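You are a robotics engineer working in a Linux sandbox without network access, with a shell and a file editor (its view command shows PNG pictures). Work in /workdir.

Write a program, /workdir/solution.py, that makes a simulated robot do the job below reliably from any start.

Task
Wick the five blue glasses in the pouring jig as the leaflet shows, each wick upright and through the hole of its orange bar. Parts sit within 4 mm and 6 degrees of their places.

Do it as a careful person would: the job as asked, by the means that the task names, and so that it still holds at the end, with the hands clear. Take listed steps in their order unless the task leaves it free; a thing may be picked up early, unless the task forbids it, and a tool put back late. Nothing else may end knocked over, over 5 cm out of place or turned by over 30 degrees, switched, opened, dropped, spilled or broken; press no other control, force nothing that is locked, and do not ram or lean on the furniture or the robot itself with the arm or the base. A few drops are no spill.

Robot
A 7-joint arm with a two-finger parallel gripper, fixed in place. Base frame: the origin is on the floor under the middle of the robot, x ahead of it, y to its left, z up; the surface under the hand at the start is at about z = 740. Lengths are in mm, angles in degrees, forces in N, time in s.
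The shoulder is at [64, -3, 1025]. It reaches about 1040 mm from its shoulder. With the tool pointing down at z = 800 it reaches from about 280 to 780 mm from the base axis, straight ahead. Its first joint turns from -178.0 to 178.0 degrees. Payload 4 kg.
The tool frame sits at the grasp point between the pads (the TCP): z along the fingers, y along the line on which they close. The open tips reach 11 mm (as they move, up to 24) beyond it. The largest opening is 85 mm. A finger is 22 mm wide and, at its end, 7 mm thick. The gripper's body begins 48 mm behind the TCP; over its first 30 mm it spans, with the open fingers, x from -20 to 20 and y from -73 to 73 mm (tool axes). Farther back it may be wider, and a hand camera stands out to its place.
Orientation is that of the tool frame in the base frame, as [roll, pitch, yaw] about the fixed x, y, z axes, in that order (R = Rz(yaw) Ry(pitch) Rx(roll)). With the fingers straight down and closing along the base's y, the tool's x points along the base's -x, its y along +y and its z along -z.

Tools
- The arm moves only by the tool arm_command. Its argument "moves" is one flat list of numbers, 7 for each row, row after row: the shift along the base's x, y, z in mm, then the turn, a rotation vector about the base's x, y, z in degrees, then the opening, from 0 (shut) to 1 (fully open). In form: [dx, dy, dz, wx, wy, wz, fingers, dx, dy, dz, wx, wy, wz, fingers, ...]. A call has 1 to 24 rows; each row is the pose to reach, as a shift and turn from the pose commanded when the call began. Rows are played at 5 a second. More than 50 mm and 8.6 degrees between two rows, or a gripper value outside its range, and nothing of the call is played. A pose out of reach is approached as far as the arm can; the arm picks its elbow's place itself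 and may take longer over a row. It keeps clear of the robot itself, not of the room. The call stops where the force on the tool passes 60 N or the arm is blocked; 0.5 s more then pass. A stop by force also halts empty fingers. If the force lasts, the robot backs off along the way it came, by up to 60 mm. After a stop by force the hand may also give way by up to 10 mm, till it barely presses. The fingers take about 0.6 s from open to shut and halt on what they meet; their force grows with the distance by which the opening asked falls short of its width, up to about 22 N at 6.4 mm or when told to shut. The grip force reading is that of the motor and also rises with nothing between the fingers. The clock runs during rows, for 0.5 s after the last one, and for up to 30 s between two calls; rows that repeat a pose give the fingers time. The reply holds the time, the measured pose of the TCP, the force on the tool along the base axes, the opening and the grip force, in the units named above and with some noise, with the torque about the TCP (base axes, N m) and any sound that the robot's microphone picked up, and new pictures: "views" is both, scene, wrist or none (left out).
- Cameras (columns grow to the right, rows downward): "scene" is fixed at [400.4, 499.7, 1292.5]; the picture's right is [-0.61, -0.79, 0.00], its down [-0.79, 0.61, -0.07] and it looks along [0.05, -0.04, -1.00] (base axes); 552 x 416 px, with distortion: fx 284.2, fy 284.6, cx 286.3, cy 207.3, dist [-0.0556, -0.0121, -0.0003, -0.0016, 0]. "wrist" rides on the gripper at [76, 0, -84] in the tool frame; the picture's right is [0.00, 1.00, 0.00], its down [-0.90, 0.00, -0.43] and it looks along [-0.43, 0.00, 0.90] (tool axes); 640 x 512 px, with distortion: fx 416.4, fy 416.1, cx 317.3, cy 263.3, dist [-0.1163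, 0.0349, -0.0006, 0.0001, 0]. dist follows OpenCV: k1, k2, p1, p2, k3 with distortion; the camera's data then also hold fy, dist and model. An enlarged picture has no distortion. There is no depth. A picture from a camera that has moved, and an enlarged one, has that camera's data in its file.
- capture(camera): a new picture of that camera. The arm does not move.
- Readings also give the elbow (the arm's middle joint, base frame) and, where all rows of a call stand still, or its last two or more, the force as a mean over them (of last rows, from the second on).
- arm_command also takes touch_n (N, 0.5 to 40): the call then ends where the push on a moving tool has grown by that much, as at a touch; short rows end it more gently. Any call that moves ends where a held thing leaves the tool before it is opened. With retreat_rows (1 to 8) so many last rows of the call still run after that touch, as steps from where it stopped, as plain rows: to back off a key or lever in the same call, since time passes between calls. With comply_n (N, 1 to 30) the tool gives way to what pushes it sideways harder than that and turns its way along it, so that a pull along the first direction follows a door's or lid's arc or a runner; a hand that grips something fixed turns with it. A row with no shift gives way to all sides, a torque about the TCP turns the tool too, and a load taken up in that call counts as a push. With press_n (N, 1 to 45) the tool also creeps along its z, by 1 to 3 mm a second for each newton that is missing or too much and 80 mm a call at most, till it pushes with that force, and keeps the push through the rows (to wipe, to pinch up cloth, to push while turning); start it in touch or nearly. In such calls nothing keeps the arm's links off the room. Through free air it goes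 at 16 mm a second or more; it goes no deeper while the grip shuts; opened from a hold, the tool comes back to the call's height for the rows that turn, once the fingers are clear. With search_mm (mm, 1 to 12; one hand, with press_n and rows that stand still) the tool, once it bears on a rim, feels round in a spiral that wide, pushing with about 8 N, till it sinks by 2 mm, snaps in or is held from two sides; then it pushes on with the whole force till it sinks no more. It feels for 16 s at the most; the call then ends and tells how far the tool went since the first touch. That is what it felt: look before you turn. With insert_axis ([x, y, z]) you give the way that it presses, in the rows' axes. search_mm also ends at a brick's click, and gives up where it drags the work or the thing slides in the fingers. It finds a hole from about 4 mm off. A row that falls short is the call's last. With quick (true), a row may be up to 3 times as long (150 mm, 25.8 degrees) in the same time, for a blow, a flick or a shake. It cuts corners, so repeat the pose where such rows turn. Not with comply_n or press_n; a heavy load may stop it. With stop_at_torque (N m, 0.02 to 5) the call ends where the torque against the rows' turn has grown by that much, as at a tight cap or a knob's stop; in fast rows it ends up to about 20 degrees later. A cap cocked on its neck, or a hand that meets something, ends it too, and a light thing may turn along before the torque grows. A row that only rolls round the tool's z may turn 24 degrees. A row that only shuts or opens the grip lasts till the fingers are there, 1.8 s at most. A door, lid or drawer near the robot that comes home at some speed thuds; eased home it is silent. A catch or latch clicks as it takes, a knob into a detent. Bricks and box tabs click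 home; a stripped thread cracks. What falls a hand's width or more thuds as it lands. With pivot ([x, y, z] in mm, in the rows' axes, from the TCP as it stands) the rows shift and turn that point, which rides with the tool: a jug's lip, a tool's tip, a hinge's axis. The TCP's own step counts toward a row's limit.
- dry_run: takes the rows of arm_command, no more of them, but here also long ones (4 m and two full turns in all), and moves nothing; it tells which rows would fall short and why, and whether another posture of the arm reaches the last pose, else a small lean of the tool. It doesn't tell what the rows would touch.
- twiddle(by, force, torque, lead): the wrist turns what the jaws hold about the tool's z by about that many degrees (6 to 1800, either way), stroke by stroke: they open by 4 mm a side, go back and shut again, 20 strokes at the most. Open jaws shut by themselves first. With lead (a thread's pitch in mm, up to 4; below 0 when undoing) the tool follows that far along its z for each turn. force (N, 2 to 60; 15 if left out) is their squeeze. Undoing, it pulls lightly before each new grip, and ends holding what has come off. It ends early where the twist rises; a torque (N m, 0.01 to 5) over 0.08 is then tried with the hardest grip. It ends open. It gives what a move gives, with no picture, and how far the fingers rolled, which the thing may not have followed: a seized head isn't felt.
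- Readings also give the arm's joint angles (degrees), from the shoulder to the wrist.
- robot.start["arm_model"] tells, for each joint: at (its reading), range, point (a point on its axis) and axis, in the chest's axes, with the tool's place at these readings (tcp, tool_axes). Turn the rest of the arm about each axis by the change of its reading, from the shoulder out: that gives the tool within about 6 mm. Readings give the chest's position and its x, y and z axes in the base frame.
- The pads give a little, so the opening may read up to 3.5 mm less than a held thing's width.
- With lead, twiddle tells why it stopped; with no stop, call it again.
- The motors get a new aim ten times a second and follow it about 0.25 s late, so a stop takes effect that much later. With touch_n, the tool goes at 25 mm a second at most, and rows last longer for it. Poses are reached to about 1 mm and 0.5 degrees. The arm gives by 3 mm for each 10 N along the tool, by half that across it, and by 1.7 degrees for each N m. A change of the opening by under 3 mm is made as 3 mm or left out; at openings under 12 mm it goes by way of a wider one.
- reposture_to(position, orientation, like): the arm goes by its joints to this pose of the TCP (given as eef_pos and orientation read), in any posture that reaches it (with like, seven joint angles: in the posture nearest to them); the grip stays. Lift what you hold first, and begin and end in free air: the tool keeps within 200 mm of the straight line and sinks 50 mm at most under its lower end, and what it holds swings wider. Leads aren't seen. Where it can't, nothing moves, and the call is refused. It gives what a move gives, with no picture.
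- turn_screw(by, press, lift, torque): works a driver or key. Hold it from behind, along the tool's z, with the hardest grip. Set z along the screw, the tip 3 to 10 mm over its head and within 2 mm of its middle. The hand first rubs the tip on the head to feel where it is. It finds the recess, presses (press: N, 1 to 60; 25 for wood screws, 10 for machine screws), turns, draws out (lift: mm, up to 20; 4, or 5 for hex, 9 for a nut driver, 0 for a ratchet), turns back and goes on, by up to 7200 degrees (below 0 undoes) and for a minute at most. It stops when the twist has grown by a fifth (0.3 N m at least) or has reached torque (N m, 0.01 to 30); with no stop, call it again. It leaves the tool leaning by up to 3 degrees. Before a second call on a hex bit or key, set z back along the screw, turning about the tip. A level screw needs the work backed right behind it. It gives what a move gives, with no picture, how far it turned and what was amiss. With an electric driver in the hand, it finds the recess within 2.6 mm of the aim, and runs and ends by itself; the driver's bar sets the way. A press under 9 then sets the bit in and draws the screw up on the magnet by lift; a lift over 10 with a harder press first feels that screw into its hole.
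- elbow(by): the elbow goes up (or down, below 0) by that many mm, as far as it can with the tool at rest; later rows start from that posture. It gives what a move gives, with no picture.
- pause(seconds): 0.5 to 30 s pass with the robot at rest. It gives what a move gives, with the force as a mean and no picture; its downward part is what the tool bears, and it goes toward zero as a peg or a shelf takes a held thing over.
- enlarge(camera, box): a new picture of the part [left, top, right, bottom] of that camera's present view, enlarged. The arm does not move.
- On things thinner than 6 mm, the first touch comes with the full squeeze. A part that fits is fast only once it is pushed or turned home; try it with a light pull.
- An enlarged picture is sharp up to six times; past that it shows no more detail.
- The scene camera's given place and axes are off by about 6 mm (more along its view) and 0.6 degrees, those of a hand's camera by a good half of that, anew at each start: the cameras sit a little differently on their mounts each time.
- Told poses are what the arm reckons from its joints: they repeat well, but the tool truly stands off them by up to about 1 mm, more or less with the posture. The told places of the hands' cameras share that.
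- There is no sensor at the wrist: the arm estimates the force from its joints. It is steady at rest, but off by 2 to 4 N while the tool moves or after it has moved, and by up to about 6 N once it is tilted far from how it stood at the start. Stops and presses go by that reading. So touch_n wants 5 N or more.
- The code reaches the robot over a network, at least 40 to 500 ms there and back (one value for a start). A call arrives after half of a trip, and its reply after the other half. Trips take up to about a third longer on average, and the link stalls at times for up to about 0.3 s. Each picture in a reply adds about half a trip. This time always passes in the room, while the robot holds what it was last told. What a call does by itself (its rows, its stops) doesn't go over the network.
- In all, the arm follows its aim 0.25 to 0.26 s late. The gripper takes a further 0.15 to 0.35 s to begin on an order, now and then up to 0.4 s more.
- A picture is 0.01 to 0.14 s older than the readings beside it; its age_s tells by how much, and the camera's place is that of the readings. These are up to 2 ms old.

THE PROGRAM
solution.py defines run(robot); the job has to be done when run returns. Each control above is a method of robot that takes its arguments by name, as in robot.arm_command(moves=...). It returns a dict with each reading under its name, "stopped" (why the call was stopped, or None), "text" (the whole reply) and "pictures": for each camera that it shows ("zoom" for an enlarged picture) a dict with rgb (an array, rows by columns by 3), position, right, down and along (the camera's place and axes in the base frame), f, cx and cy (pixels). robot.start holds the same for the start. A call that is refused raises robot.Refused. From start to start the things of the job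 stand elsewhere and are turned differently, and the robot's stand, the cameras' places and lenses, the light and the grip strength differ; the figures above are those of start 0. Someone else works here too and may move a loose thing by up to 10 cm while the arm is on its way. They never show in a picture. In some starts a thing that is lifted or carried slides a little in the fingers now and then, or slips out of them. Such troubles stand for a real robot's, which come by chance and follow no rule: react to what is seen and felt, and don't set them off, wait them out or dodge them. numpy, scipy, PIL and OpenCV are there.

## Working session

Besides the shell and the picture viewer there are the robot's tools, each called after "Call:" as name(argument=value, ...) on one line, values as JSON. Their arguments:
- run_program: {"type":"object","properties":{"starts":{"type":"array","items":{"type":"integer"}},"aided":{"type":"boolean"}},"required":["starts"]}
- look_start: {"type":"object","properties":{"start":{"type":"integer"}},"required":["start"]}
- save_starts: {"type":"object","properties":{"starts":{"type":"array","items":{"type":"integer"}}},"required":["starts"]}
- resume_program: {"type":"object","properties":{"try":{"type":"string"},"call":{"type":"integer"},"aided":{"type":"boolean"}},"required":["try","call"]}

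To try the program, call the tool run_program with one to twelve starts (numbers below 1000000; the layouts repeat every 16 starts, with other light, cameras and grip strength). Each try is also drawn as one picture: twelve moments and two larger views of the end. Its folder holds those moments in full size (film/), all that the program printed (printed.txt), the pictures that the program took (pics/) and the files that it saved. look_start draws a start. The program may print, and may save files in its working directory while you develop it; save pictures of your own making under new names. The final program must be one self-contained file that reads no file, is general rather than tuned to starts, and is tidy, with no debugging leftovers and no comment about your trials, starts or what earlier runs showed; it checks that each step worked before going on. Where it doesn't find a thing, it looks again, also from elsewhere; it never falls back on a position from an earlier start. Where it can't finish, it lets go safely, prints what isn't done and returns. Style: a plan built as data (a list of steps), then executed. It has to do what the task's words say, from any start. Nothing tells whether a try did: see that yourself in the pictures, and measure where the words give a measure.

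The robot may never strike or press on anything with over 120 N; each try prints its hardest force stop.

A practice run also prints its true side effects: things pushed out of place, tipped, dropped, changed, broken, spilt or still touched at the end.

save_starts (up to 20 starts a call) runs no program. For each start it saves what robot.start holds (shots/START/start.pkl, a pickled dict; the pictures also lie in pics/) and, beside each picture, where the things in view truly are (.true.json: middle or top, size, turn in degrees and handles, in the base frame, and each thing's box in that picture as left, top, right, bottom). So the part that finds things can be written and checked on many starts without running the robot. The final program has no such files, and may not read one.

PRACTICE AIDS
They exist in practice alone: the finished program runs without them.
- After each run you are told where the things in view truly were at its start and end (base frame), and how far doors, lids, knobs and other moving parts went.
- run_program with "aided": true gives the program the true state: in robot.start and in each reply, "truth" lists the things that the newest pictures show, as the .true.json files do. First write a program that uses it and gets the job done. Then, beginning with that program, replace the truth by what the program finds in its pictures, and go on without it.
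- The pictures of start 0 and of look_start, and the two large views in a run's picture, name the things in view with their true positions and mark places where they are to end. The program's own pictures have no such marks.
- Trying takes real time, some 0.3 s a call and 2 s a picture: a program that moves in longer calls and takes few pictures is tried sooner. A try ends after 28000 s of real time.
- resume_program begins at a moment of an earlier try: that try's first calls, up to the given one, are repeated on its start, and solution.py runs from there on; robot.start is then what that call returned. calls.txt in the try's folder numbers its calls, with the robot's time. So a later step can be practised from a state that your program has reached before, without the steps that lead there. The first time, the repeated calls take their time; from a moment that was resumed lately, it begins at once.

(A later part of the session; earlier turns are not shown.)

```bash
cd /workdir && ls && wc -l src/*.py && cat build.sh && cat src/10_head.py src/20_view.py
```

```text
base.py
build.sh
cal.pkl
cam.py
dev.py
devtail.py
exp1.py
exp2.py
exp3.py
exp4.py
exp5.py
fin.py
fit0.py
lay.py
lays.py
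nopath.pkl
o1.txt
pics
plansim.py
rep.py
runs
shots
solution.py
src
start0
t1.py
t10.py
t11.py
t12.py
t13.py
t14.py
t15.py
t16.py
t17.py
t18.py
t19.py
t2.py
t20.py
t21.py
t22.py
t23.py
t24.py
t25.py
t26.py
t27.py
t3.py
t4.py
t5.py
t6.py
t7.py
t8.py
t9.py
vis.py
  138 src/10_head.py
  256 src/20_view.py
   84 src/30_jig.py
  155 src/40_parts.py
  169 src/60_arm.py
  255 src/70_bench.py
  308 src/80_job.py
   51 src/90_run.py
 1416 total
#!/bin/bash
cd /workdir
if [ "$1" = final ]; then cat src/*.py | grep -v '^ *note(' > solution.py; else cat src/*.py devtail.py > solution.py; fi
python -c "import ast;ast.parse(open('/workdir/solution.py').read())" && wc -l solution.py
"""Wick five glasses: glasses into the jig, wicks into the glasses, bars over the wicks.

Lengths are in mm and angles in degrees, in the robot's base frame unless noted.
"""
import itertools
from collections import Counter
from dataclasses import dataclass
from typing import Callable

import cv2
import numpy as np
from scipy.ndimage import gaussian_filter1d, map_coordinates, maximum_filter
from scipy.optimize import least_squares
from scipy.sparse.csgraph import dijkstra
from scipy.spatial.transform import Rotation

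# The parts.
COUNT = 5
TABLE_Z = 740.0
JIG_SIZE = np.array([380.0, 75.0, 20.0])
SEAT_PITCH, SEAT_RADIUS, SEAT_FLOOR = 75.0, 23.3, 6.2
RACK_SIZE = np.array([210.0, 34.0, 9.5])
RACK_PITCH, RACK_FLOOR = 42.0, 4.0
GLASS_HEIGHT, GLASS_RADIUS, GLASS_FOOT, GLASS_FLOOR = 60.0, 26.0, 18.0, 7.0
WICK_LENGTH, ROD_RADIUS, DISC_RADIUS = 100.0, 1.5, 10.0
BAR_SIZE = np.array([76.0, 24.0, 15.0])
BAR_PLATE, BAR_FOOT, HOLE_RADIUS = 8.0, 9.0, 2.2
LEAFLET_WIDTH, LEAFLET_LENGTH, LEAFLET_DEPTH, LEAFLET_LEAN = 420.0, 297.0, 145.0, 15.0

# The robot.
UPPER_ARM, FOREARM, HAND_LENGTH = 420.9, 314.4, 309.5
SHOULDER = np.array([60.0, 0.0, 1025.0])
OPEN = 85.0
CAMERA_AT = np.array([76.7, 0.0, -84.2])
CAMERA_LOOKS = np.array([-0.43, 0.0, 0.903])
FINGERS_DOWN = np.diag([1.0, -1.0, -1.0])
UP = np.array([0.0, 0.0, 1.0])


class Trouble(Exception):
    """A step did not go as planned; it may be tried again."""


# ---------------------------------------------------------------- geometry

def turn(axes, angles):
    return Rotation.from_euler(axes, angles, degrees=True).as_matrix()


def turn_by(vector):
    return Rotation.from_rotvec(vector, degrees=True).as_matrix()


def wrap(angle, period=360.0):
    return (angle + period / 2) % period - period / 2


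def unit(vector):
    return vector / np.linalg.norm(vector, axis=-1, keepdims=True)


def bearing(vector):
    return float(np.degrees(np.arctan2(vector[1], vector[0])))


def level(angle):
    """The horizontal unit vector with this bearing."""
    return turn("z", angle)[:, 0]


def at_height(point, z):
    return np.array([point[0], point[1], z], float)


def apart(a, b):
    """Horizontal distance."""
    return float(np.hypot(a[0] - b[0], a[1] - b[1]))


def ramp(values, low, high):
    return np.clip((values - low) / (high - low), 0, 1)


def circle(count):
    """Radial and tangent unit vectors round the z axis."""
    a = np.linspace(0, 2 * np.pi, count, endpoint=False)
    return np.stack([np.cos(a), np.sin(a), 0 * a], 1), np.stack([-np.sin(a), np.cos(a), 0 * a], 1)


@dataclass(eq=False)
class Pose:
    """A rigid frame: origin p and axes R."""
    p: np.ndarray
    R: np.ndarray

    @staticmethod
    def flat(point, yaw):
        return Pose(np.array(point, float), turn("z", yaw))

    @staticmethod
    def hand(point, head, lean=0.0, roll=0.0):
        """Tool pose: the camera's side points along `head`, and the fingers lean that way."""
        return Pose(np.array(point, float), turn("ZYX", [head, -lean, roll]) @ FINGERS_DOWN)

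    def __matmul__(self, other):
        return Pose(self.p + self.R @ other.p, self.R @ other.R)

    def inverse(self):
        return Pose(-self.p @ self.R, self.R.T)

    def outer(self, points):
        return np.asarray(points, float) @ self.R.T + self.p

    def inner(self, points):
        return (np.asarray(points, float) - self.p) @ self.R

    def shifted(self, by):
        return Pose(self.p + by, self.R)

    def nudged(self, x):
        """Shifted by x[:3] and turned by x[3:], both in its own axes."""
        return self @ Pose(np.asarray(x[:3], float), turn_by(x[3:6]))

    def hand_angles(self):
        """Head, lean and roll of a tool pose."""
        return Rotation.from_matrix(self.R @ FINGERS_DOWN).as_euler("ZYX", degrees=True) * [1, -1, 1]

    def angle_to(self, other):
        """The angle between the two z axes."""
        return float(np.degrees(np.arccos(np.clip(self.R[:, 2] @ other.R[:, 2], -1, 1))))

    @property
    def yaw(self):
        return bearing(self.R[:, 0])

    @property
    def tilt(self):
        return float(np.degrees(np.arccos(np.clip(self.R[2, 2], -1, 1))))


# ---------------------------------------------------------------- pictures

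class Mount:
    """How a camera differs from its told data (shift, turn, focal length), and its colour for grey."""

    def __init__(self):
        self.error = np.zeros(7)
        self.grey = None


class View:
    """One picture with its camera model; `screen` is a pose with boxes that block the sight."""

    def __init__(self, picture, mount, screen=None):
        self.mount, self.screen = mount, screen
        rgb = np.asarray(picture["rgb"], np.float32)
        if mount.grey is None:
            mount.grey = grey_of(rgb)
        self.rgb = rgb / mount.grey.astype(np.float32)
        u, _, vt = np.linalg.svd(np.column_stack([picture["right"], picture["down"], picture["along"]]))
        self.told = Pose(np.array(picture["position"], float), u @ vt)
        self.told_focal = np.array([picture["f"], picture.get("fy", picture["f"])], float)
        self.centre = np.array([picture["cx"], picture["cy"]], float)
        self.dist = np.array(picture.get("dist", np.zeros(5)), float)
        self.size = np.array(rgb.shape[1::-1])
        self.channels = {}

    @property
    def pose(self):
        return self.told.nudged(self.mount.error)

    @property
    def focal(self):
        return self.told_focal * (1 + self.mount.error[6])

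    def project(self, points):
        local = self.pose.inner(points)
        depth = np.maximum(local[..., 2], 1e-3)
        x, y = local[..., 0] / depth, local[..., 1] / depth
        k1, k2, p1, p2, k3 = self.dist
        r = np.minimum(x * x + y * y, 2.0)
        radial = 1 + r * (k1 + r * (k2 + r * k3))
        bent = np.stack([x * radial + 2 * p1 * x * y + p2 * (r + 2 * x * x),
                         y * radial + 2 * p2 * x * y + p1 * (r + 2 * y * y)], -1)
        return np.clip(bent * self.focal + self.centre, -2e4, 2e4)

    def rays(self, pixels):
        bent = (np.asarray(pixels, float) - self.centre) / self.focal
        flat = cv2.undistortPoints(bent.reshape(-1, 1, 2), np.eye(3), self.dist).reshape(bent.shape)
        return np.concatenate([flat, np.ones_like(flat[..., :1])], -1) @ self.pose.R.T

    def on_plane(self, pixels, z):
        rays, eye = self.rays(pixels), self.pose.p
        return eye + rays * ((z - eye[2]) / np.minimum(rays[..., 2], -0.05))[..., None]

    def shows(self, points, margin=0.0):
        pixels = self.project(points)
        return np.all((pixels >= margin) & (pixels <= self.size - 1 - margin), -1)

    def unscreened(self, points):
        if self.screen is None:
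            return np.ones(np.shape(points)[:-1], bool)
        frame, boxes = self.screen
        eye = frame.inner(self.pose.p)
        cuts = (boxes - eye[:, None]) / ((frame.inner(points) - eye)[..., None, :, None] + 1e-9)
        enter, leave = cuts.min(-1).max(-1), cuts.max(-1).min(-1)
        return ~np.any((enter < leave) & (enter < 1) & (leave > 0), -1)

    def scale_at(self, point):
        """Pixels per mm."""
        return self.focal[0] / max(self.pose.inner(point)[2], 1.0)

    def channel(self, name):
        """Brightness on a log scale, or a colour contrast that does not depend on the shading."""
        if name not in self.channels:
            red, green, blue = np.moveaxis(cv2.GaussianBlur(self.rgb, (0, 0), 0.7) + 0.06, -1, 0)
            self.channels[name] = {
                "light": lambda: np.log((red + green + blue) / 3),
                "dark": lambda: -np.log((red + green + blue) / 3),
                "warm": lambda: (red - blue) / (red + blue),
                "cold": lambda: (blue - red) / (red + blue),
                "red": lambda: (red - green) / (red + green),
                "blue": lambda: np.log(blue),
            }[name]().astype(np.float32)
        return self.channels[name]

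    def sample(self, name, points):
        """A channel's values where these points appear; NaN outside the picture."""
        pixels = self.project(points)
        return map_coordinates(self.channel(name), [pixels[..., 1], pixels[..., 0]], order=1, cval=np.nan)


def grey_of(rgb):
    """The colour of the neutral surfaces that fill most of a picture."""
    pixels = cv2.blur(rgb, (5, 5))[::4, ::4].reshape(-1, 3) + 1.0
    pixels = pixels[pixels.sum(1) > 0.8 * np.median(pixels.sum(1))]
    tint = np.log(pixels[:, [0, 2]] / pixels[:, [1]])
    neutral = np.linalg.norm(tint - np.median(tint, 0), axis=1) < 0.08
    return np.median(pixels[neutral] if neutral.sum() > 50 else pixels, 0)


def ground_of(view, z, step, margin=0.0):
    """A level grid of points over all that a view shows at this height within the robot's reach."""
    corners = view.on_plane([[0, 0], [view.size[0], 0], [0, view.size[1]], view.size, view.centre], z)[:, :2]
    low, high = np.clip(corners.min(0), -1100, 1000), np.clip(corners.max(0), -1000, 1100)
    return grid(Pose.flat(at_height((low + high) / 2, z), 0), *((high - low) / 2 + margin), step)


def grid(frame, half_x, half_y, step):
    """Points on a frame's xy plane, rows along its y and columns along its x."""
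    nx, ny = int(half_x / step), int(half_y / step)
    x, y = np.meshgrid(np.arange(-nx, nx + 1) * step, np.arange(-ny, ny + 1) * step)
    return frame.outer(np.stack([x, y, 0 * x], -1))


def find_edges(view, channel, points, tangents, normals, reach, least):
    """Seek, within `reach` mm of each model point, where the channel falls along the normal."""
    pixels = view.project(points)
    along = view.project(points + tangents) - pixels
    scale = view.focal[0] / np.maximum(view.pose.inner(points)[:, 2], 1.0)
    along = unit(along + 1e-9)
    across = np.stack([along[:, 1], -along[:, 0]], 1)
    across *= np.where(np.sum(across * (view.project(points + normals) - pixels), 1) < 0, -1, 1)[:, None]
    span = np.clip(reach * np.median(scale), 2.5, 60)
    steps = np.arange(-span, span + 0.01, 0.5)
    spots = (pixels[:, None, None] + steps[None, :, None, None] * across[:, None, None]
             + np.arange(-2, 3)[None, None, :, None] * along[:, None, None])

    def fall_of(image):
        profile = map_coordinates(image, [spots[..., 1], spots[..., 0]], order=1, cval=np.nan).mean(2)
        return -2 * gaussian_filter1d(profile, 1.5, order=1, axis=1, mode="nearest")

    fall = fall_of(view.channel(channel))
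    seen = ~np.isnan(fall).any(1)
    fall, rows = np.nan_to_num(fall), np.arange(len(points))
    coarse = fall.argmax(1)
    found = seen & (fall[rows, coarse] > least) & (coarse > 0) & (coarse < len(steps) - 1)
    # A colour contrast peaks a little on the darker side; the plain colours show where the edge is.
    change = np.nan_to_num(np.linalg.norm([fall_of(view.rgb[..., k]) for k in range(3)], axis=0))
    peak = np.clip((change * (np.abs(np.arange(len(steps)) - coarse[:, None]) <= 3)).argmax(1), 1, len(steps) - 2)
    before, top, after = (change[rows, peak + k] for k in (-1, 0, 1))
    fine = steps[peak] + 0.25 * (before - after) / np.minimum(before - 2 * top + after, -1e-9)
    offset = np.where((top >= before) & (top >= after), fine, steps[coarse])
    return pixels + np.where(found, offset, 0)[:, None] * across, across / scale[:, None], found, seen


def fit_edges(views, outline, pose, spread, reaches, about=None, mount_spread=None):
    """Move a model until its outline lies on the edges in the views.

    `outline(view, pose)` lists groups (channel, points, tangents, normals, least contrast) in the
    model's frame. `spread` is how far the pose may be shifted and turned, in its own frame or in
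    the frame `about`. With `mount_spread` the camera's mount is fitted too, with the open fingers
    as a second model. Returns the pose and the share of the outline in sight that lies on an edge.
    """
    mount, about = views[0].mount, about or pose
    local, calibrating = about.inverse() @ pose, mount_spread is not None
    spread = np.r_[spread, mount_spread if calibrating else []]
    x = np.r_[np.zeros(6), mount.error if calibrating else []]

    def misses(x):
        if calibrating:
            mount.error = x[6:].copy()
        moved = about.nudged(x) @ local
        return np.concatenate([np.sum((view.project((fixed or moved).outer(points)) - targets) * across, 1)
                               for view, fixed, points, targets, across in matches])

    def residuals(x):
        miss = misses(x) / max(0.3, reach / 5)
        return np.r_[np.sign(miss) * np.sqrt(np.log1p(miss * miss)), x / spread]

    for reach in reaches:
        moved, matches, visible, total = about.nudged(x) @ local, [], 0, 0
        for view in views:
            groups = [(None, group) for group in outline(view, moved)]
            groups += [(view.screen[0], group) for group in FINGER_OUTLINE] if calibrating else []
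            for fixed, (channel, points, tangents, normals, least) in groups:
                frame = fixed or moved
                targets, across, found, seen = find_edges(
                    view, channel, frame.outer(points), tangents @ frame.R.T, normals @ frame.R.T, reach, least)
                if fixed is None:
                    seen &= view.unscreened(frame.outer(points))
                matches.append((view, fixed, points[found & seen], targets[found & seen], across[found & seen]))
                visible, total = visible + seen.sum(), total + len(seen)
        if sum(len(match[2]) for match in matches) < 12:
            return moved, 0.0
        x = least_squares(residuals, x, x_scale=spread, max_nfev=12).x
    return about.nudged(x) @ local, float(np.sum(np.abs(misses(x)) < 0.9) / max(visible, 0.6 * total / len(views)))


def seek_outline(view, outline, poses, radius, step=1.0):
    """Slide the model level, in each of the poses, to where its outline has the most contrast."""
    best, shifts = (-1.0, poses[0]), int(radius / step)
    eye, centre = view.pose.p, poses[0].outer(outline(view, poses[0])[0][1]).mean(0)
    half = shifts + int(70 / step)
    ground = grid(Pose.flat(centre, 0), (half + 0.5) * step, (half + 0.5) * step, step)
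    channel, _, _, _, least = outline(view, poses[0])[0]
    image = np.where(view.unscreened(ground), view.sample(channel, ground), np.nan)
    side = max(step, 1.2 / view.scale_at(centre), 0.8)
    for pose in poses:
        _, points, _, normals, _ = outline(view, pose)[0]
        cells = []
        for sign in (-1, 1):
            rays = pose.outer(points + sign * side * normals) - eye
            flat = eye + rays * ((centre[2] - eye[2]) / rays[:, 2:])
            cells.append(np.clip(np.rint((flat - centre)[:, 1::-1] / step).astype(int) + half - shifts,
                                 0, 2 * (half - shifts)))
        score = np.zeros((2 * shifts + 1,) * 2, np.float32)
        for (r0, c0), (r1, c1) in zip(*cells):
            fall = image[r0:r0 + len(score), c0:c0 + len(score)] - image[r1:r1 + len(score), c1:c1 + len(score)]
            score += np.nan_to_num(np.clip(fall / (5 * least), -1, 1)) / len(points)
        row, column = np.unravel_index(score.argmax(), score.shape)
        if score[row, column] > best[0]:
            best = (float(score[row, column]), pose.shifted(step * np.array([column - shifts, row - shifts, 0.0])))
    return best[1], best[0]


def block_edges(size, spacing):
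    """Points on a block's edges and the normals of the two faces that meet there.

    The block's frame sits in the middle of its bottom face.
    """
    edges, axes = [], np.eye(3)
    for along in range(3):
        first, second = np.delete(np.arange(3), along)
        half = size[along] / 2 - 2.0
        run = np.linspace(-half, half, max(2, int(2 * half / spacing)))
        for one, other in itertools.product((-1, 1), repeat=2):
            middle = (one * axes[first] + other * axes[second] + UP) * size / 2
            edges += [(middle + step * axes[along], one * axes[first], other * axes[second]) for step in run]
    return np.array(edges)


def silhouette(view, pose, edges):
    """Points, tangents and outward normals of the edges that bound the model in this view."""
    sight = unit(pose.inner(view.pose.p) - edges[:, 0])
    facing = np.sum(edges[:, 1:] * sight[:, None], 2) > 0
    edges, sight = edges[facing[:, 0] != facing[:, 1]], sight[facing[:, 0] != facing[:, 1]]
    tangents = np.cross(edges[:, 1], edges[:, 2])
    normals = unit(np.cross(tangents, sight))
    return edges[:, 0], tangents, normals * np.sign(np.sum(normals * (edges[:, 1] + edges[:, 2]), 1))[:, None]


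def finger_outline():
    """Edges of the open fingers' rounded tips that stand out against the table, in the tool frame."""
    x, y, z = np.eye(3)
    rows = []
    for side in (-1, 1):
        rows += [([-11.0, side * OPEN / 2, depth], z, -side * y) for depth in np.linspace(-12, 5, 12)]
        rows += [([across, side * OPEN / 2, 11.0], x, -side * y) for across in np.linspace(-6, 6, 10)]
        rows += [([9.5, side * (OPEN / 2 + out), 11.0], y, x) for out in np.linspace(1.5, 5.5, 8)]
    return [("dark", *map(np.array, zip(*rows)), 0.03)]


FINGER_OUTLINE = finger_outline()
```

```bash
cd /workdir && cat src/30_jig.py src/40_parts.py
```

```text
# ---------------------------------------------------------------- the jig, the rack and the leaflet

def seek_block(view, likeness, z, size, step, border):
    """The flat pose at which a block of this size best matches `likeness(points)`, and its score."""
    points = ground_of(view, z, step, size[0] / 2)
    image = np.nan_to_num(likeness(points)).astype(np.float32)
    local = grid(Pose.flat([0, 0, 0], 0), *[size[0] / 2 + 2 * border] * 2, step)
    best = (-1.0, None)
    for yaw in np.arange(0, 180, 2.0):
        beyond = np.abs(local @ turn("z", yaw))[..., :2] - size[:2] / 2
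        inside, rim = beyond.max(-1) < 0, (beyond.max(-1) > step) & (beyond.max(-1) < step + border)
        ends = rim & (beyond[..., 0] > 0)
        kernel = inside / inside.sum() - 0.8 * (rim & ~ends) / (rim & ~ends).sum() - 0.2 * ends / ends.sum()
        score = cv2.filter2D(image, -1, kernel.astype(np.float32), borderType=cv2.BORDER_CONSTANT)
        spot = np.unravel_index(score.argmax(), score.shape)
        if score[spot] > best[0]:
            best = (float(score[spot]), Pose.flat(at_height(points[spot], z - size[2]), yaw))
    return best[1], best[0]


def seek_jig(view):
    """The long dark-brown block, with its y axis pointing away from the robot."""
    def brown(points):
        return (ramp(view.sample("warm", points), 0.05, 0.12) * ramp(view.sample("red", points), 0.04, 0.09)
                * ramp(-view.sample("light", points), 0.05, 0.25))

    pose, score = seek_block(view, brown, TABLE_Z + JIG_SIZE[2], JIG_SIZE, 5.0, 15.0)
    if pose.R[:, 1] @ (pose.p - SHOULDER) < 0:
        pose = Pose.flat(pose.p, pose.yaw + 180)
    return pose, score


def seek_rack(view):
    """The narrow block of light wood that holds the wicks."""
    def wooden(points):
        return (ramp(view.sample("warm", points), 0.08, 0.16) * ramp(-view.sample("red", points), -0.22, -0.16)
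                * ramp(view.sample("light", points), -0.7, -0.5))

    return seek_block(view, wooden, TABLE_Z + RACK_SIZE[2], RACK_SIZE, 3.0, 9.0)


def jig_outline(view, pose):
    return [("warm", *silhouette(view, pose, block_edges(JIG_SIZE, 4.0)), 0.012)]


def rack_outline(view, pose):
    return [("warm", *silhouette(view, pose, block_edges(RACK_SIZE, 3.0)), 0.012)]


def leaflet_face(across, up):
    """Points on the leaflet, whose frame sits in the middle of its front bottom edge."""
    across, up = np.broadcast_arrays(across, up)
    return np.stack([across, 0 * up, up], -1) @ turn("x", -LEAFLET_LEAN).T


def seek_leaflet(views, jig):
    """Where, behind the jig, pale paper borders on darker ground: first its foot, then its sides."""
    def best_of(poses, inside, outside, **contrasts):
        points = np.array([pose.outer([outside, inside]) for pose in poses])
        steps = [np.min([np.diff(view.sample(name, points), axis=1)[:, 0] / full
                         for name, full in contrasts.items()], 0) for view in views]
        steps = np.clip(np.concatenate(steps, 1), -0.3, 1)
        scores = np.nansum(steps, 1) / np.maximum(np.isfinite(steps).sum(1), len(inside))
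        return poses[scores.argmax()], float(scores.max())

    run, rise = np.linspace(-0.42, 0.42, 40) * LEAFLET_WIDTH, np.repeat(np.linspace(8, 110, 15), 2)
    side, half = np.tile([-1, 1], 15), LEAFLET_WIDTH / 2
    pose, foot = best_of([jig @ Pose.flat([0, back, 0], yaw) for back in np.arange(45, 220, 2.0)
                          for yaw in np.arange(-30, 30.1, 0.75)],
                         leaflet_face(run, 3.5), leaflet_face(run, 0) - [0, 4, 0], light=0.06, red=0.012)
    pose, sides = best_of([pose @ Pose.flat([shift, 0, 0], 0) for shift in np.arange(-160, 161, 1.5)],
                          leaflet_face(side * (half - 3.5), rise), leaflet_face(side * (half + 3.5), rise), light=0.1)
    return pose, min(foot, sides)


def behind_leaflet(view, leaflet, points):
    """Whether the leaflet stands between the camera and the points."""
    face = leaflet @ Pose(np.zeros(3), turn("x", -LEAFLET_LEAN))
    eye, ends = face.inner(view.pose.p), face.inner(points)
    share = eye[1] / (eye[1] - ends[..., 1] + 1e-9)
    cut = eye + share[..., None] * (ends - eye)
    return (share > 0) & (share < 1) & (np.abs(cut[..., 0]) < LEAFLET_WIDTH / 2) & (cut[..., 2] < LEAFLET_LENGTH)


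# ---------------------------------------------------------------- the parts

def bar_edges():
    """A block with a gap between its two feet."""
    edges = block_edges(BAR_SIZE, 2.0)
    x, z = np.abs(edges[:, 0, 0]), edges[:, 0, 2]
    feet = BAR_SIZE[0] / 2 - BAR_FOOT
    edges[(z == 0) & (x < feet - 3), 0, 2] = BAR_SIZE[2] - BAR_PLATE
    return edges[(z > 0) | (x > feet + 3)]


BAR_EDGES = bar_edges()


def bar_outline(view, pose):
    groups = [("warm", *silhouette(view, pose, BAR_EDGES), 0.03)]
    if view.scale_at(pose.p) > 2 and pose.tilt < 30:
        radial, tangents = circle(16)
        far_wall = radial @ pose.inner(view.pose.p) < 0
        rim = radial * HOLE_RADIUS + np.outer(BAR_SIZE[2] - 1.5 * far_wall, UP)
        groups.append(("warm", rim, tangents, -radial, 0.02))
    return groups


def rim_curve(count=96):
    """Points and tangents along a glass's rim: eight petals, one of them on the x axis."""
    def curve(angle):
        dip = 1 - np.abs(np.cos(4 * angle)) ** 0.65
        radius = GLASS_RADIUS - 0.3 - 4.7 * dip
        return np.stack([radius * np.cos(angle), radius * np.sin(angle), GLASS_HEIGHT - 1 - 3.7 * dip], 1)

    angle = (np.arange(count) + 0.5) * 2 * np.pi / count
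    return curve(angle), unit(curve(angle + 0.01) - curve(angle - 0.01))


RIM_POINTS, RIM_TANGENTS = rim_curve()


def glass_outline(view, pose):
    normals = unit(np.cross(RIM_TANGENTS, pose.inner(view.pose.p) - RIM_POINTS))
    return [("cold", RIM_POINTS + 0.95 * normals, RIM_TANGENTS, normals, 0.008)]


def wick_outline(view, pose):
    """The edge of the wick's metal foot."""
    radial, tangents = circle(40)
    return [("blue", radial * DISC_RADIUS + UP, tangents, radial, 0.03)]


def block_cloud(size, spacing):
    """Points on the top and the sides of a block."""
    half = np.asarray(size, float) / 2
    points = np.stack(np.meshgrid(*[np.linspace(-h, h, int(2 * h / spacing) + 2) for h in half]), -1).reshape(-1, 3)
    return points[np.any(np.abs(points[:, :2]) == half[:2], 1) | (points[:, 2] == half[2])] + half[2] * UP


def round_cloud(*rings):
    """Points on rings round the z axis, each given by its radius and height."""
    return np.concatenate([circle(int(radius) + 1)[0] * radius + z * UP for radius, z in rings])


@dataclass(eq=False)
class Kind:
    """A kind of part. Its frame sits in the middle of its underside."""
    name: str
    size: np.ndarray
    cloud: np.ndarray
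    outline: Callable
    colour: Callable
    symmetry: float
    seated_z: float
    seated_yaw: float


GLASS = Kind("glass", np.array([2 * GLASS_RADIUS, 2 * GLASS_RADIUS, GLASS_HEIGHT]),
             round_cloud(*zip(np.linspace(GLASS_FOOT, GLASS_RADIUS, 7), np.linspace(0, GLASS_HEIGHT, 7))),
             glass_outline, lambda view, points: ramp(view.sample("cold", points), 0.03, 0.09),
             45.0, SEAT_FLOOR, 0.0)
WICK = Kind("wick", np.array([2 * DISC_RADIUS, 2 * DISC_RADIUS, WICK_LENGTH]),
            round_cloud((DISC_RADIUS, 1), *[(ROD_RADIUS, z) for z in np.linspace(5, WICK_LENGTH, 16)]),
            wick_outline, None,
            0.0, SEAT_FLOOR + GLASS_FLOOR, 0.0)
BAR = Kind("bar", BAR_SIZE, block_cloud(BAR_SIZE, 7.0),
           bar_outline, lambda view, points: (ramp(view.sample("warm", points), 0.2, 0.35)
                                              * ramp(view.sample("red", points), 0.14, 0.2)
                                              * ramp(view.sample("light", points), -0.55, -0.35)),
           180.0, SEAT_FLOOR + GLASS_HEIGHT + BAR_PLATE - BAR_SIZE[2], 90.0)
KINDS = (GLASS, WICK, BAR)


@dataclass(eq=False)
class Part:
    kind: Kind
    pose: Pose

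    @property
    def cloud(self):
        return self.pose.outer(self.kind.cloud)

    @property
    def middle(self):
        return self.pose.outer(self.kind.size[2] / 2 * UP)


STANDING = [6, 6, 0.01, 0.01, 0.01, 5]


def locate(kind, view, near, radius):
    """The upright pose, within `radius` of `near` and at its height, that fits best, and how well."""
    yaws = np.arange(0, max(kind.symmetry, 1), 5.0)
    pose, _ = seek_outline(view, kind.outline, [Pose.flat(near, yaw) for yaw in yaws], radius)
    return fit_edges([view], kind.outline, pose, STANDING, [2.5, 1.2])


def patches(kind, view):
    """Rough places on the table where a view shows a patch of this kind's colour."""
    ground = ground_of(view, TABLE_Z + 0.75 * kind.size[2], 4.0)
    colour = cv2.GaussianBlur(np.nan_to_num(kind.colour(view, ground)).astype(np.float32), (0, 0), 3.0)
    return ground[(colour == maximum_filter(colour, 9)) & (colour > 0.3)]


def locate_held(kind, view, tool, held):
    """The part's pose in the tool frame, allowing for a slide since it was at `held`, and the fit."""
    def refined(pose, spread=(3, 1, 4, 1.5, 5, 1.5)):
        spread = np.r_[spread[:5], 5 if kind is GLASS else spread[5]]
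        pose, share = fit_edges([view], kind.outline, pose, spread, [2.0, 1.2, 0.8], about=tool)
        return tool.inverse() @ pose, share

    fits = [refined(tool @ held)]
    yaws = np.arange(-20, 21, 5.0) if kind is GLASS else [0.0]
    for sink, swing in itertools.product((0, 5, 11, 18), (0, 6, -6, 13, -13)):
        if max(share for _, share in fits) > 0.85:
            break
        slid = (tool.nudged([0, 0, 0, 0, swing, 0]) @ held).shifted(-sink * UP)
        twins = [slid @ Pose.flat([0, 0, 0], yaw) for yaw in yaws]
        fits.append(refined(seek_outline(view, kind.outline, twins, 4.0)[0]))
    best, still = max(fits, key=lambda fit: fit[1]), refined(tool @ held, (0.3, 0.3, 0.3, 0.05, 0.05, 0.3))
    # A small tilt is hard to tell from noise, so it counts only where the part would not fit without it.
    return still if still[1] > best[1] - 0.06 and still[0].angle_to(best[0]) < 3 else best


def on_table(view, point):
    """Whether the grey table top shows round this point."""
    ring = at_height(point, TABLE_Z) + np.concatenate([radius * circle(24)[0] for radius in (30, 45)])
    return np.mean((np.abs(view.sample("warm", ring)) < 0.06) & (view.sample("light", ring) > -0.6)) > 0.2


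def rod_outline(view, pose):
    """The two sides of a wick's upper end."""
    axis = np.outer(np.linspace(WICK_LENGTH - 30, WICK_LENGTH - 3, 14), UP)
    side = unit(np.cross(UP, pose.inner(view.pose.p)))
    normals = np.repeat([side, -side], len(axis), 0)
    return [("blue", np.r_[axis, axis] + ROD_RADIUS * normals, np.tile(UP, (len(normals), 1)), normals, 0.02)]
```

```bash
cd /workdir && cat src/60_arm.py src/70_bench.py
```

```text
# ---------------------------------------------------------------- the arm

def joints_for(pose):
    """Joint angles that reach a tool pose with the elbow up, or None."""
    wrist = pose.p - HAND_LENGTH * pose.R[:, 2] - SHOULDER
    span = np.linalg.norm(wrist)
    if not UPPER_ARM - FOREARM < span < UPPER_ARM + FOREARM:
        return None
    swing = np.arctan2(wrist[1], wrist[0])
    elbow = np.arccos((span ** 2 - UPPER_ARM ** 2 - FOREARM ** 2) / (2 * UPPER_ARM * FOREARM))
    pitch = np.arccos(wrist[2] / span) - np.arccos((UPPER_ARM ** 2 + span ** 2 - FOREARM ** 2) / (2 * UPPER_ARM * span))
    rest = turn("ZY", np.degrees([swing, pitch + elbow])).T @ pose.R
    return np.degrees([swing, pitch, 0.0, elbow, -np.arctan2(rest[1, 2], rest[0, 2]),
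                       np.arccos(np.clip(rest[2, 2], -1, 1)), np.arctan2(rest[2, 1], rest[2, 0])])


def ease(pose):
    """Degrees left before the arm is stretched, folded, at a joint's end or with its wrist straight."""
    q = joints_for(pose)
    if q is None:
        return -90.0
    return min(q[3] - 16, 138 - q[3], q[5] - 16, 112 - q[5], 100 - abs(q[4]), 168 - abs(q[6]))


def unwound_angles(pose):
    """Hand angles, with the head counted so that the last joint never has to pass its end."""
    angles, q = pose.hand_angles(), joints_for(pose)
    middle = bearing(pose.p - SHOULDER) if q is None else q[0] + q[6]
    angles[0] = middle + wrap(angles[0] - middle)
    return angles


def between(start, goal, step, swing, gentle=False):
    """Tool poses from start (left out) to goal, at most `step` mm and `swing` degrees apart."""
    first, last = unwound_angles(start), unwound_angles(goal)
    length = max(np.linalg.norm(goal.p - start.p) / step, np.linalg.norm(last - first) / swing)
    strides = np.ones(max(1, int(np.ceil(length + (1.0 if gentle else 0.0)))))
    if gentle and len(strides) > 2:
        strides[[0, -1]] = 0.5
    return [Pose.hand(start.p + share * (goal.p - start.p), *(first + share * (last - first)))
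            for share in np.cumsum(strides) / strides.sum()]


def tip_reach(opening):
    """How far the fingertips stand beyond the TCP."""
    return np.sqrt(57.15 ** 2 - (opening / 2 - 5.8) ** 2) - 32.8


def hand_boxes(opening):
    """The hand as boxes in the tool frame: rows of x, y and z bounds."""
    tip, pad = tip_reach(opening), opening / 2
    finger = [(-11, 11, pad, pad + 7, tip - 7, tip), (-11, 11, pad, pad + 14, tip - 42, tip - 6),
              (-19, 19, pad, pad + 30, tip - 66, tip - 42)]
    links = 58 + 0.18 * opening
    body = [(-20, 20, -links, links, -105, -48), (-38, 38, -43, 43, -150, -78), (-56, -30, -20, 20, -130, -75),
            (30, 99, -23, 23, -120, -76), (30, 80, -47, 47, -190, -125), (-45, 45, -45, 45, -360, -140)]
    mirrored = [(x0, x1, -y1, -y0, z0, z1) for x0, x1, y0, y1, z0, z1 in finger]
    return np.array(finger + mirrored + body, float).reshape(-1, 3, 2)


def box_corners(boxes):
    picks = np.array(list(itertools.product((0, 1), repeat=3)))
    return boxes[:, np.arange(3), picks].reshape(-1, 3)


def gap_to_boxes(points, boxes, far=60.0):
    """Distance from the nearest point to the boxes, up to `far`; below zero inside one."""
    near = points[np.all((points > boxes[..., 0].min(0) - far) & (points < boxes[..., 1].max(0) + far), 1)]
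    if not len(near):
        return far
    beyond = np.abs(near[:, None] - boxes.mean(2)) - (boxes[..., 1] - boxes[..., 0]) / 2
    gaps = np.sqrt((np.maximum(beyond, 0) ** 2).sum(2)) + np.minimum(beyond.max(2), 0)
    return min(far, float(gaps.min()))


class Arm:
    """Moves the tool and takes pictures, and keeps track of the pose that was last commanded."""

    def __init__(self, robot):
        self.robot = robot
        self.mount = Mount()
        self.reading = robot.start
        self.aim = self.pose
        self.opening = min(OPEN, robot.start["width"])

    @property
    def pose(self):
        return Pose(np.array(self.reading["eef_pos"], float), turn("xyz", self.reading["orientation"]))

    @property
    def width(self):
        return self.reading["width"]

    def play(self, poses, **options):
        """Run through the poses; returns why the arm stopped early, or None."""
        for first in range(0, len(poses), 20):
            part, rows = poses[first:first + 20], []
            for pose in part:
                twist = Rotation.from_matrix(pose.R @ self.aim.R.T).as_rotvec(degrees=True)
                rows += [*(pose.p - self.aim.p), *twist, self.opening / OPEN]
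            self.reading = self.robot.arm_command(moves=[float(value) for value in rows], **options)
            short = [f"{key}: {text}" for key, text in self.reading.items() if key.startswith("out of reach")]
            stopped = self.reading["stopped"] or (short[0] if short else None)
            self.aim = self.pose if stopped or np.linalg.norm(self.pose.p - part[-1].p) > 2.5 else part[-1]
            if stopped:
                return stopped
        return None

    def go(self, *goals, step=40.0, settle=3):
        """Move through free air."""
        poses, start = [], self.aim
        for goal in goals:
            poses += between(start, goal, step, 8.0, gentle=True) + [goal]
            start = goal
        stopped = self.play(poses + poses[-1:] * settle)
        if stopped:
            raise Trouble(stopped)

    def rise(self, by):
        """Straight up, as far as the arm's reach allows."""
        goals = (self.aim.shifted(height * UP) for height in np.arange(by, 0, -10.0))
        self.go(next((goal for goal in goals if ease(goal) > 0), self.aim), step=15.0)

    def lower(self, goal, step, near=2.0):
        """Down to the goal, or until the tool meets something; returns by how much it stayed above.

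        The force reading wavers on the move, so a touch that is not `near` the goal is felt for twice.
        """
        while True:
            before = self.pose.p[2]
            stopped = self.play(between(self.aim, goal, step, 2.0), touch_n=6.0)
            if stopped and "force on the tool" not in stopped:
                raise Trouble(stopped)
            above = self.pose.p[2] - goal.p[2]
            if not stopped or above < near or before - self.pose.p[2] < 1.5:
                return above
            step = min(step, 2.5)

    def grip(self, opening, rows=5):
        self.opening = float(np.clip(opening, 0, OPEN))
        self.play([self.aim] * rows)

    def view_of(self, picture):
        """The camera's place is taken from the tool's, so that the two share their errors."""
        picture = {**picture, "position": self.pose.outer(CAMERA_AT)}
        return View(picture, self.mount, (self.pose, hand_boxes(self.width)[:7]))

    def look(self):
        return self.view_of(self.robot.capture(camera="wrist")["pictures"]["wrist"])

    def look_at(self, view, points, most=5.0):
        """An enlarged picture of these points, which `view`, taken from here, should show."""
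        pixels = np.clip(view.project(points), 0, view.size)
        low, high = pixels.min(0), pixels.max(0)
        size = view.size * np.clip(np.max((high - low) / view.size), 1 / most, 1)
        corner = np.clip((low + high - size) / 2, 0, view.size - size)
        box = [int(value) for value in (*corner, *(corner + size))]
        return self.view_of(self.robot.enlarge(camera="wrist", box=box)["pictures"]["zoom"])


def camera_aimed(target, distance, head, lean):
    """The tool pose from which the hand's camera looks at a target, or the nearest within easy reach."""
    pose = Pose.hand(target, head, lean)
    pose = pose.shifted(-pose.R @ (CAMERA_AT + distance * CAMERA_LOOKS))
    outward = level(bearing(pose.p - SHOULDER))
    tries = (pose.shifted(by * outward) for by in sorted(range(-400, 200, 10), key=abs))
    return next((near for near in tries if ease(near) >= 8), pose)


# ---------------------------------------------------------------- planning

HOVER = 70.0
LEANS = (0, 10, -10, 20, -20, 30, -30, 40, -40, 50)


@dataclass(eq=False)
class Grasp:
    """A part's pose in the tool frame, its width between the pads and the opening that clears it."""
    held: Pose
    width: float
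    opening: float
    penalty: float = 0.0
    fits_jig: bool = True

    def tool(self, pose):
        return pose @ self.held.inverse()

    def matches(self, width):
        """Whether the fingers stand as they would with the part between them."""
        return abs(width - self.width) < 4.5 and width > 1.2


def bar_grasps(lean):
    """By its ends, as it must go into the jig, or by its sides; off its middle where room is short."""
    sine, cosine = np.sin(np.radians(lean)), np.cos(np.radians(lean))
    for heads, width, offsets in (((90, 270), BAR_SIZE[0], (0, 4, -4, 8, -8)),
                                  ((0, 180), BAR_SIZE[1], (0, 10, -10, 20, -20))):
        tip = tip_reach(width)
        for head, offset in itertools.product(heads, offsets):
            tcp = (2.5 + tip * cosine + 11 * abs(sine)) * UP + (offset - (tip - 8) * sine) * level(head)
            yield Grasp(Pose.hand(tcp, head, lean).inverse(), width, min(width + 10, OPEN),
                        3 * abs(offset) / max(offsets), fits_jig=width == BAR_SIZE[0])


def glass_grasps(lean):
    for head in range(0, 360, 15):
        yield Grasp(Pose.hand((GLASS_HEIGHT - 8) * UP, head, lean).inverse(), 2 * GLASS_RADIUS - 1.5, 66.0,
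                    1.0 * (lean > 10))


def wick_grasps(lean):
    """Near its top. Leaning forward, the shut fingers hide the wick's foot from the camera."""
    for head in range(0, 360, 15):
        yield Grasp(Pose.hand((WICK_LENGTH - 14) * UP, head, lean).inverse(), 2 * ROD_RADIUS, 22.0, 4.0 * (lean > 10))


def grasps(kind):
    """The ways to hold a part that stands upright."""
    for lean in LEANS:
        for grasp in {GLASS: glass_grasps, WICK: wick_grasps, BAR: bar_grasps}[kind](lean):
            grasp.penalty += abs(lean) / 12 + 0.5 * (lean < 0)
            yield grasp


def alike(kind, pose):
    """The poses that look the same as this one."""
    return [pose @ Pose.flat([0, 0, 0], yaw) for yaw in np.arange(0, 360, kind.symmetry or 15)]


def fixture_cloud(size):
    """A block with the tabs by which it is screwed down."""
    return np.r_[block_cloud(size, 6.0), block_cloud([size[0] + 46, 22, 6], 8.0)]


def leaflet_cloud():
    across, up = np.meshgrid(np.linspace(-0.5, 0.5, 43) * LEAFLET_WIDTH, np.linspace(0, LEAFLET_LENGTH, 31))
    base = block_cloud([LEAFLET_WIDTH, LEAFLET_DEPTH, 4], 12.0) + [0, LEAFLET_DEPTH / 2, 0]
    return np.r_[leaflet_face(across, up).reshape(-1, 3), base]


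def nearest_alike(kind, pose, to):
    return min(alike(kind, pose), key=lambda twin: abs(wrap((to.inverse() @ twin).yaw)))


class Bench:
    """What is known to stand on the table, and where that leaves room for the hand."""

    def __init__(self, jig, leaflet):
        self.jig, self.leaflet, self.rack = jig, leaflet, None
        self.loose, self.seated = [], {}
        self.span = np.array([-0.5, 0.5]) * JIG_SIZE[0]

    def place_of(self, kind, seat):
        """Where a part belongs."""
        return self.jig @ Pose.flat([(seat - (COUNT - 1) / 2) * SEAT_PITCH, 0, kind.seated_z], kind.seated_yaw)

    def pockets(self):
        """Where the wicks stand in their rack."""
        return [self.rack.outer([(k - (COUNT - 1) / 2) * RACK_PITCH, 0, RACK_FLOOR]) for k in range(COUNT)]

    def parts(self, kind):
        return [part for part in self.loose + list(self.seated.values()) if part.kind is kind]

    def loose_ones(self, kind):
        return [part for part in self.loose if part.kind is kind]

    def forget(self, part):
        self.loose = [other for other in self.loose if other is not part]
        self.seated = {key: other for key, other in self.seated.items() if other is not part}

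    def settle(self, part, seat):
        self.forget(part)
        self.seated[part.kind, seat] = part

    def add(self, part):
        self.loose.append(part)
        along = self.jig.inner(part.pose.p)[0]
        self.span = np.array([min(self.span[0], along - 55), max(self.span[1], along + 55)])

    def cloud(self, without=None, only_fixed=False):
        clouds = [self.jig.outer(fixture_cloud(JIG_SIZE)), self.leaflet.outer(leaflet_cloud())]
        if self.rack is not None:
            clouds.append(self.rack.outer(fixture_cloud(RACK_SIZE)))
        parts = [] if only_fixed else self.loose + list(self.seated.values())
        return np.concatenate(clouds + [part.cloud for part in parts if part is not without])

    def strain(self, tool, opening, cloud):
        """How awkward it is to come straight down to a tool pose; infinite if it cannot be done."""
        room = min(ease(tool), ease(tool.shifted(HOVER * UP)))
        boxes = hand_boxes(opening)
        corners = tool.outer(box_corners(boxes))
        if room < 3 or corners[:, 2].min() < TABLE_Z + 1.5:
            return np.inf
        near = cloud[np.hypot(*(cloud - tool.p)[:, :2].T) < 260]
        rises = (0, 14, 28, 42, 56, 70, 100, 135, 170)
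        gap = min(gap_to_boxes(tool.shifted(rise * UP).inner(near), boxes, 25.0) for rise in rises)
        if gap < 3:
            return np.inf
        # Nothing is known about what stands beyond the outermost parts, so the hand keeps near them.
        along, back = self.jig.inner(corners)[:, :2].T
        beyond = max(self.span[0] - along.min(), along.max() - self.span[1], back.max() - LEAFLET_DEPTH - 60, 0)
        return 25 / room + 30 / gap + beyond / 10

    def best_placing(self, kind, grasp, place, cloud, known=None):
        """The cost and the part's pose for the easiest way to put a held part down at a place."""
        known, options = {} if known is None else known, []
        for pose in alike(kind, place):
            tool = grasp.tool(pose)
            key = (*np.rint(tool.p), *np.rint(tool.R[:, 0] * 100), *np.rint(tool.R[:, 2] * 100))
            if key not in known:
                known[key] = self.strain(tool, grasp.opening, cloud)
            options.append((known[key], pose))
        return min(options, key=lambda option: option[0])

    def best_grasp(self, parts, place, hand):
        """The easiest part to fetch and how; one that cannot go straight to its place comes last."""
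        best, known, everything = (np.inf, None, None), {}, self.cloud()
        for part in parts:
            cloud, far = self.cloud(without=part), apart(part.pose.p, SHOULDER) / 100
            for grasp in grasps(part.kind):
                tool = grasp.tool(part.pose)
                cost = far + grasp.penalty + abs(unwound_angles(tool)[0] - unwound_angles(hand)[0]) / 150
                if cost < best[0]:
                    cost += self.strain(tool, grasp.opening, cloud)
                if cost < best[0]:
                    around = cloud if apart(part.pose.p, place.p) < 100 else everything
                    placing = self.best_placing(part.kind, grasp, place, around, known if around is everything else None)
                    cost += min(placing[0] if grasp.fits_jig else np.inf, 12.0)
                    if cost < best[0]:
                        best = (cost, part, grasp)
        return best[1], best[2]

    def within_reach(self, part, straight=False):
        """Whether a part can be fetched, if asked straight for its place, even when the jig is full."""
        full = [Part(kind, self.place_of(kind, seat)).cloud for kind in KINDS for seat in range(COUNT)]
        cloud = np.concatenate([self.cloud(only_fixed=True)] + full)
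        return any(np.isfinite(self.strain(grasp.tool(part.pose), grasp.opening, cloud))
                   for grasp in grasps(part.kind) if grasp.fits_jig or not straight)

    def free_spot(self, kind, grasp, near):
        """A roomy place on the table, in front of the jig, where a held part can be taken anew."""
        cloud, options = self.cloud(), []
        for along, back in itertools.product(range(-330, 331, 30), (-80, -105, -130, -155)):
            spot = self.jig.outer([along, back, 3.0])
            room = np.hypot(*(cloud - spot)[:, :2].T).min() - kind.size[0] / 2
            if room > 3 and self.span[0] < along < self.span[1]:
                options.append((200 / min(room, 45) + apart(spot, near) / 150, spot))
        for _, spot in sorted(options, key=lambda option: option[0]):
            yaws = np.arange(0, max(kind.symmetry, 1), 22.5)
            ways = [self.best_placing(kind, grasp, Pose.flat(spot, yaw), cloud) for yaw in yaws]
            for cost, pose in sorted(ways, key=lambda way: way[0]):
                if cost < 12 and self.within_reach(Part(kind, pose.shifted(-3.0 * UP)), straight=True):
                    return pose
        return None

    def route(self, start, goal, opening, load=None):
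        """The corners of a low path on which the hand and its load, a part in the tool frame, stay clear."""
        cloud, boxes = self.cloud(), hand_boxes(opening)

        def gap(tool):
            near = cloud[np.hypot(*(cloud - tool.p)[:, :2].T) < 320]
            gaps = [gap_to_boxes(tool.inner(near), boxes, 25.0)]
            if load is not None:
                bounds = np.stack([load.kind.cloud.min(0), load.kind.cloud.max(0)], 1)[None]
                gaps.append(gap_to_boxes((tool @ load.pose).inner(near), bounds, 25.0))
            return min(gaps)

        def clear(pose):
            margin = min(room, *(least + 0.3 * apart(pose.p, end.p) for least, end in ends))
            return ease(pose) > -3 and gap(pose) > margin

        ends = [(min(gap(end) - 2, 8), end) for end in (start, goal)]
        for room in (20, 7):
            way = cheapest_way([start, goal] + list(self.stopovers(start, goal)), clear)
            if way is not None:
                return way
        raise Trouble("found no clear path")

    def stopovers(self, start, goal):
        """Corners for a path: straight above its ends, and in the lanes in front of the jig."""
        first, last = unwound_angles(start), unwound_angles(goal)
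        heights = min(start.p[2], goal.p[2]) + np.array([0, 20, 40, 60, 80, 105, 135, 170, 230])
        for end in (start, goal):
            yield from (Pose(at_height(end.p, z), end.R) for z in heights if z > end.p[2] + 3)
        for share, lane, z in itertools.product((0, 0.5, 1), (-45, -85, -135), heights[::2]):
            along, back, _ = self.jig.inner(start.p + share * (goal.p - start.p))
            point = at_height(self.jig.outer([along, min(back, lane), 0]), z)
            for turned, leaning in itertools.product((0, 0.5, 1), (1, 0)):
                yield Pose.hand(point, *((first + turned * (last - first)) * [1, leaning, leaning]))


def cheapest_way(stops, clear):
    """A short and low way from the first stop to the second by way of others, with every pose clear."""
    points, angles = np.array([stop.p for stop in stops]), np.array([unwound_angles(stop) for stop in stops])
    height = (points[:, 2] - points[:2, 2].min()) / 150
    costs = (np.linalg.norm(points - points[:, None], axis=2) * (1 + height + height[:, None])
             + np.linalg.norm(angles - angles[:, None], axis=2) + 40)
    checked = set()

    def passable(one, other):
        if (other, other) not in checked and not clear(stops[other]):
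            costs[:, other] = np.inf
            return False
        checked.add((other, other))
        if (one, other) not in checked:
            poses = between(stops[one], stops[other], 12.0, 6.0)
            if not all(map(clear, poses[3::6] + poses)):
                costs[one, other] = np.inf
                return False
        checked.add((one, other))
        return True

    while clear(stops[1]):
        totals, previous = dijkstra(costs, indices=0, return_predecessors=True)
        if not np.isfinite(totals[1]):
            return None
        way = [1]
        while way[0] != 0:
            way.insert(0, previous[way[0]])
        if all(map(passable, way, way[1:])):
            return [stops[k] for k in way[1:]]
    return None
```

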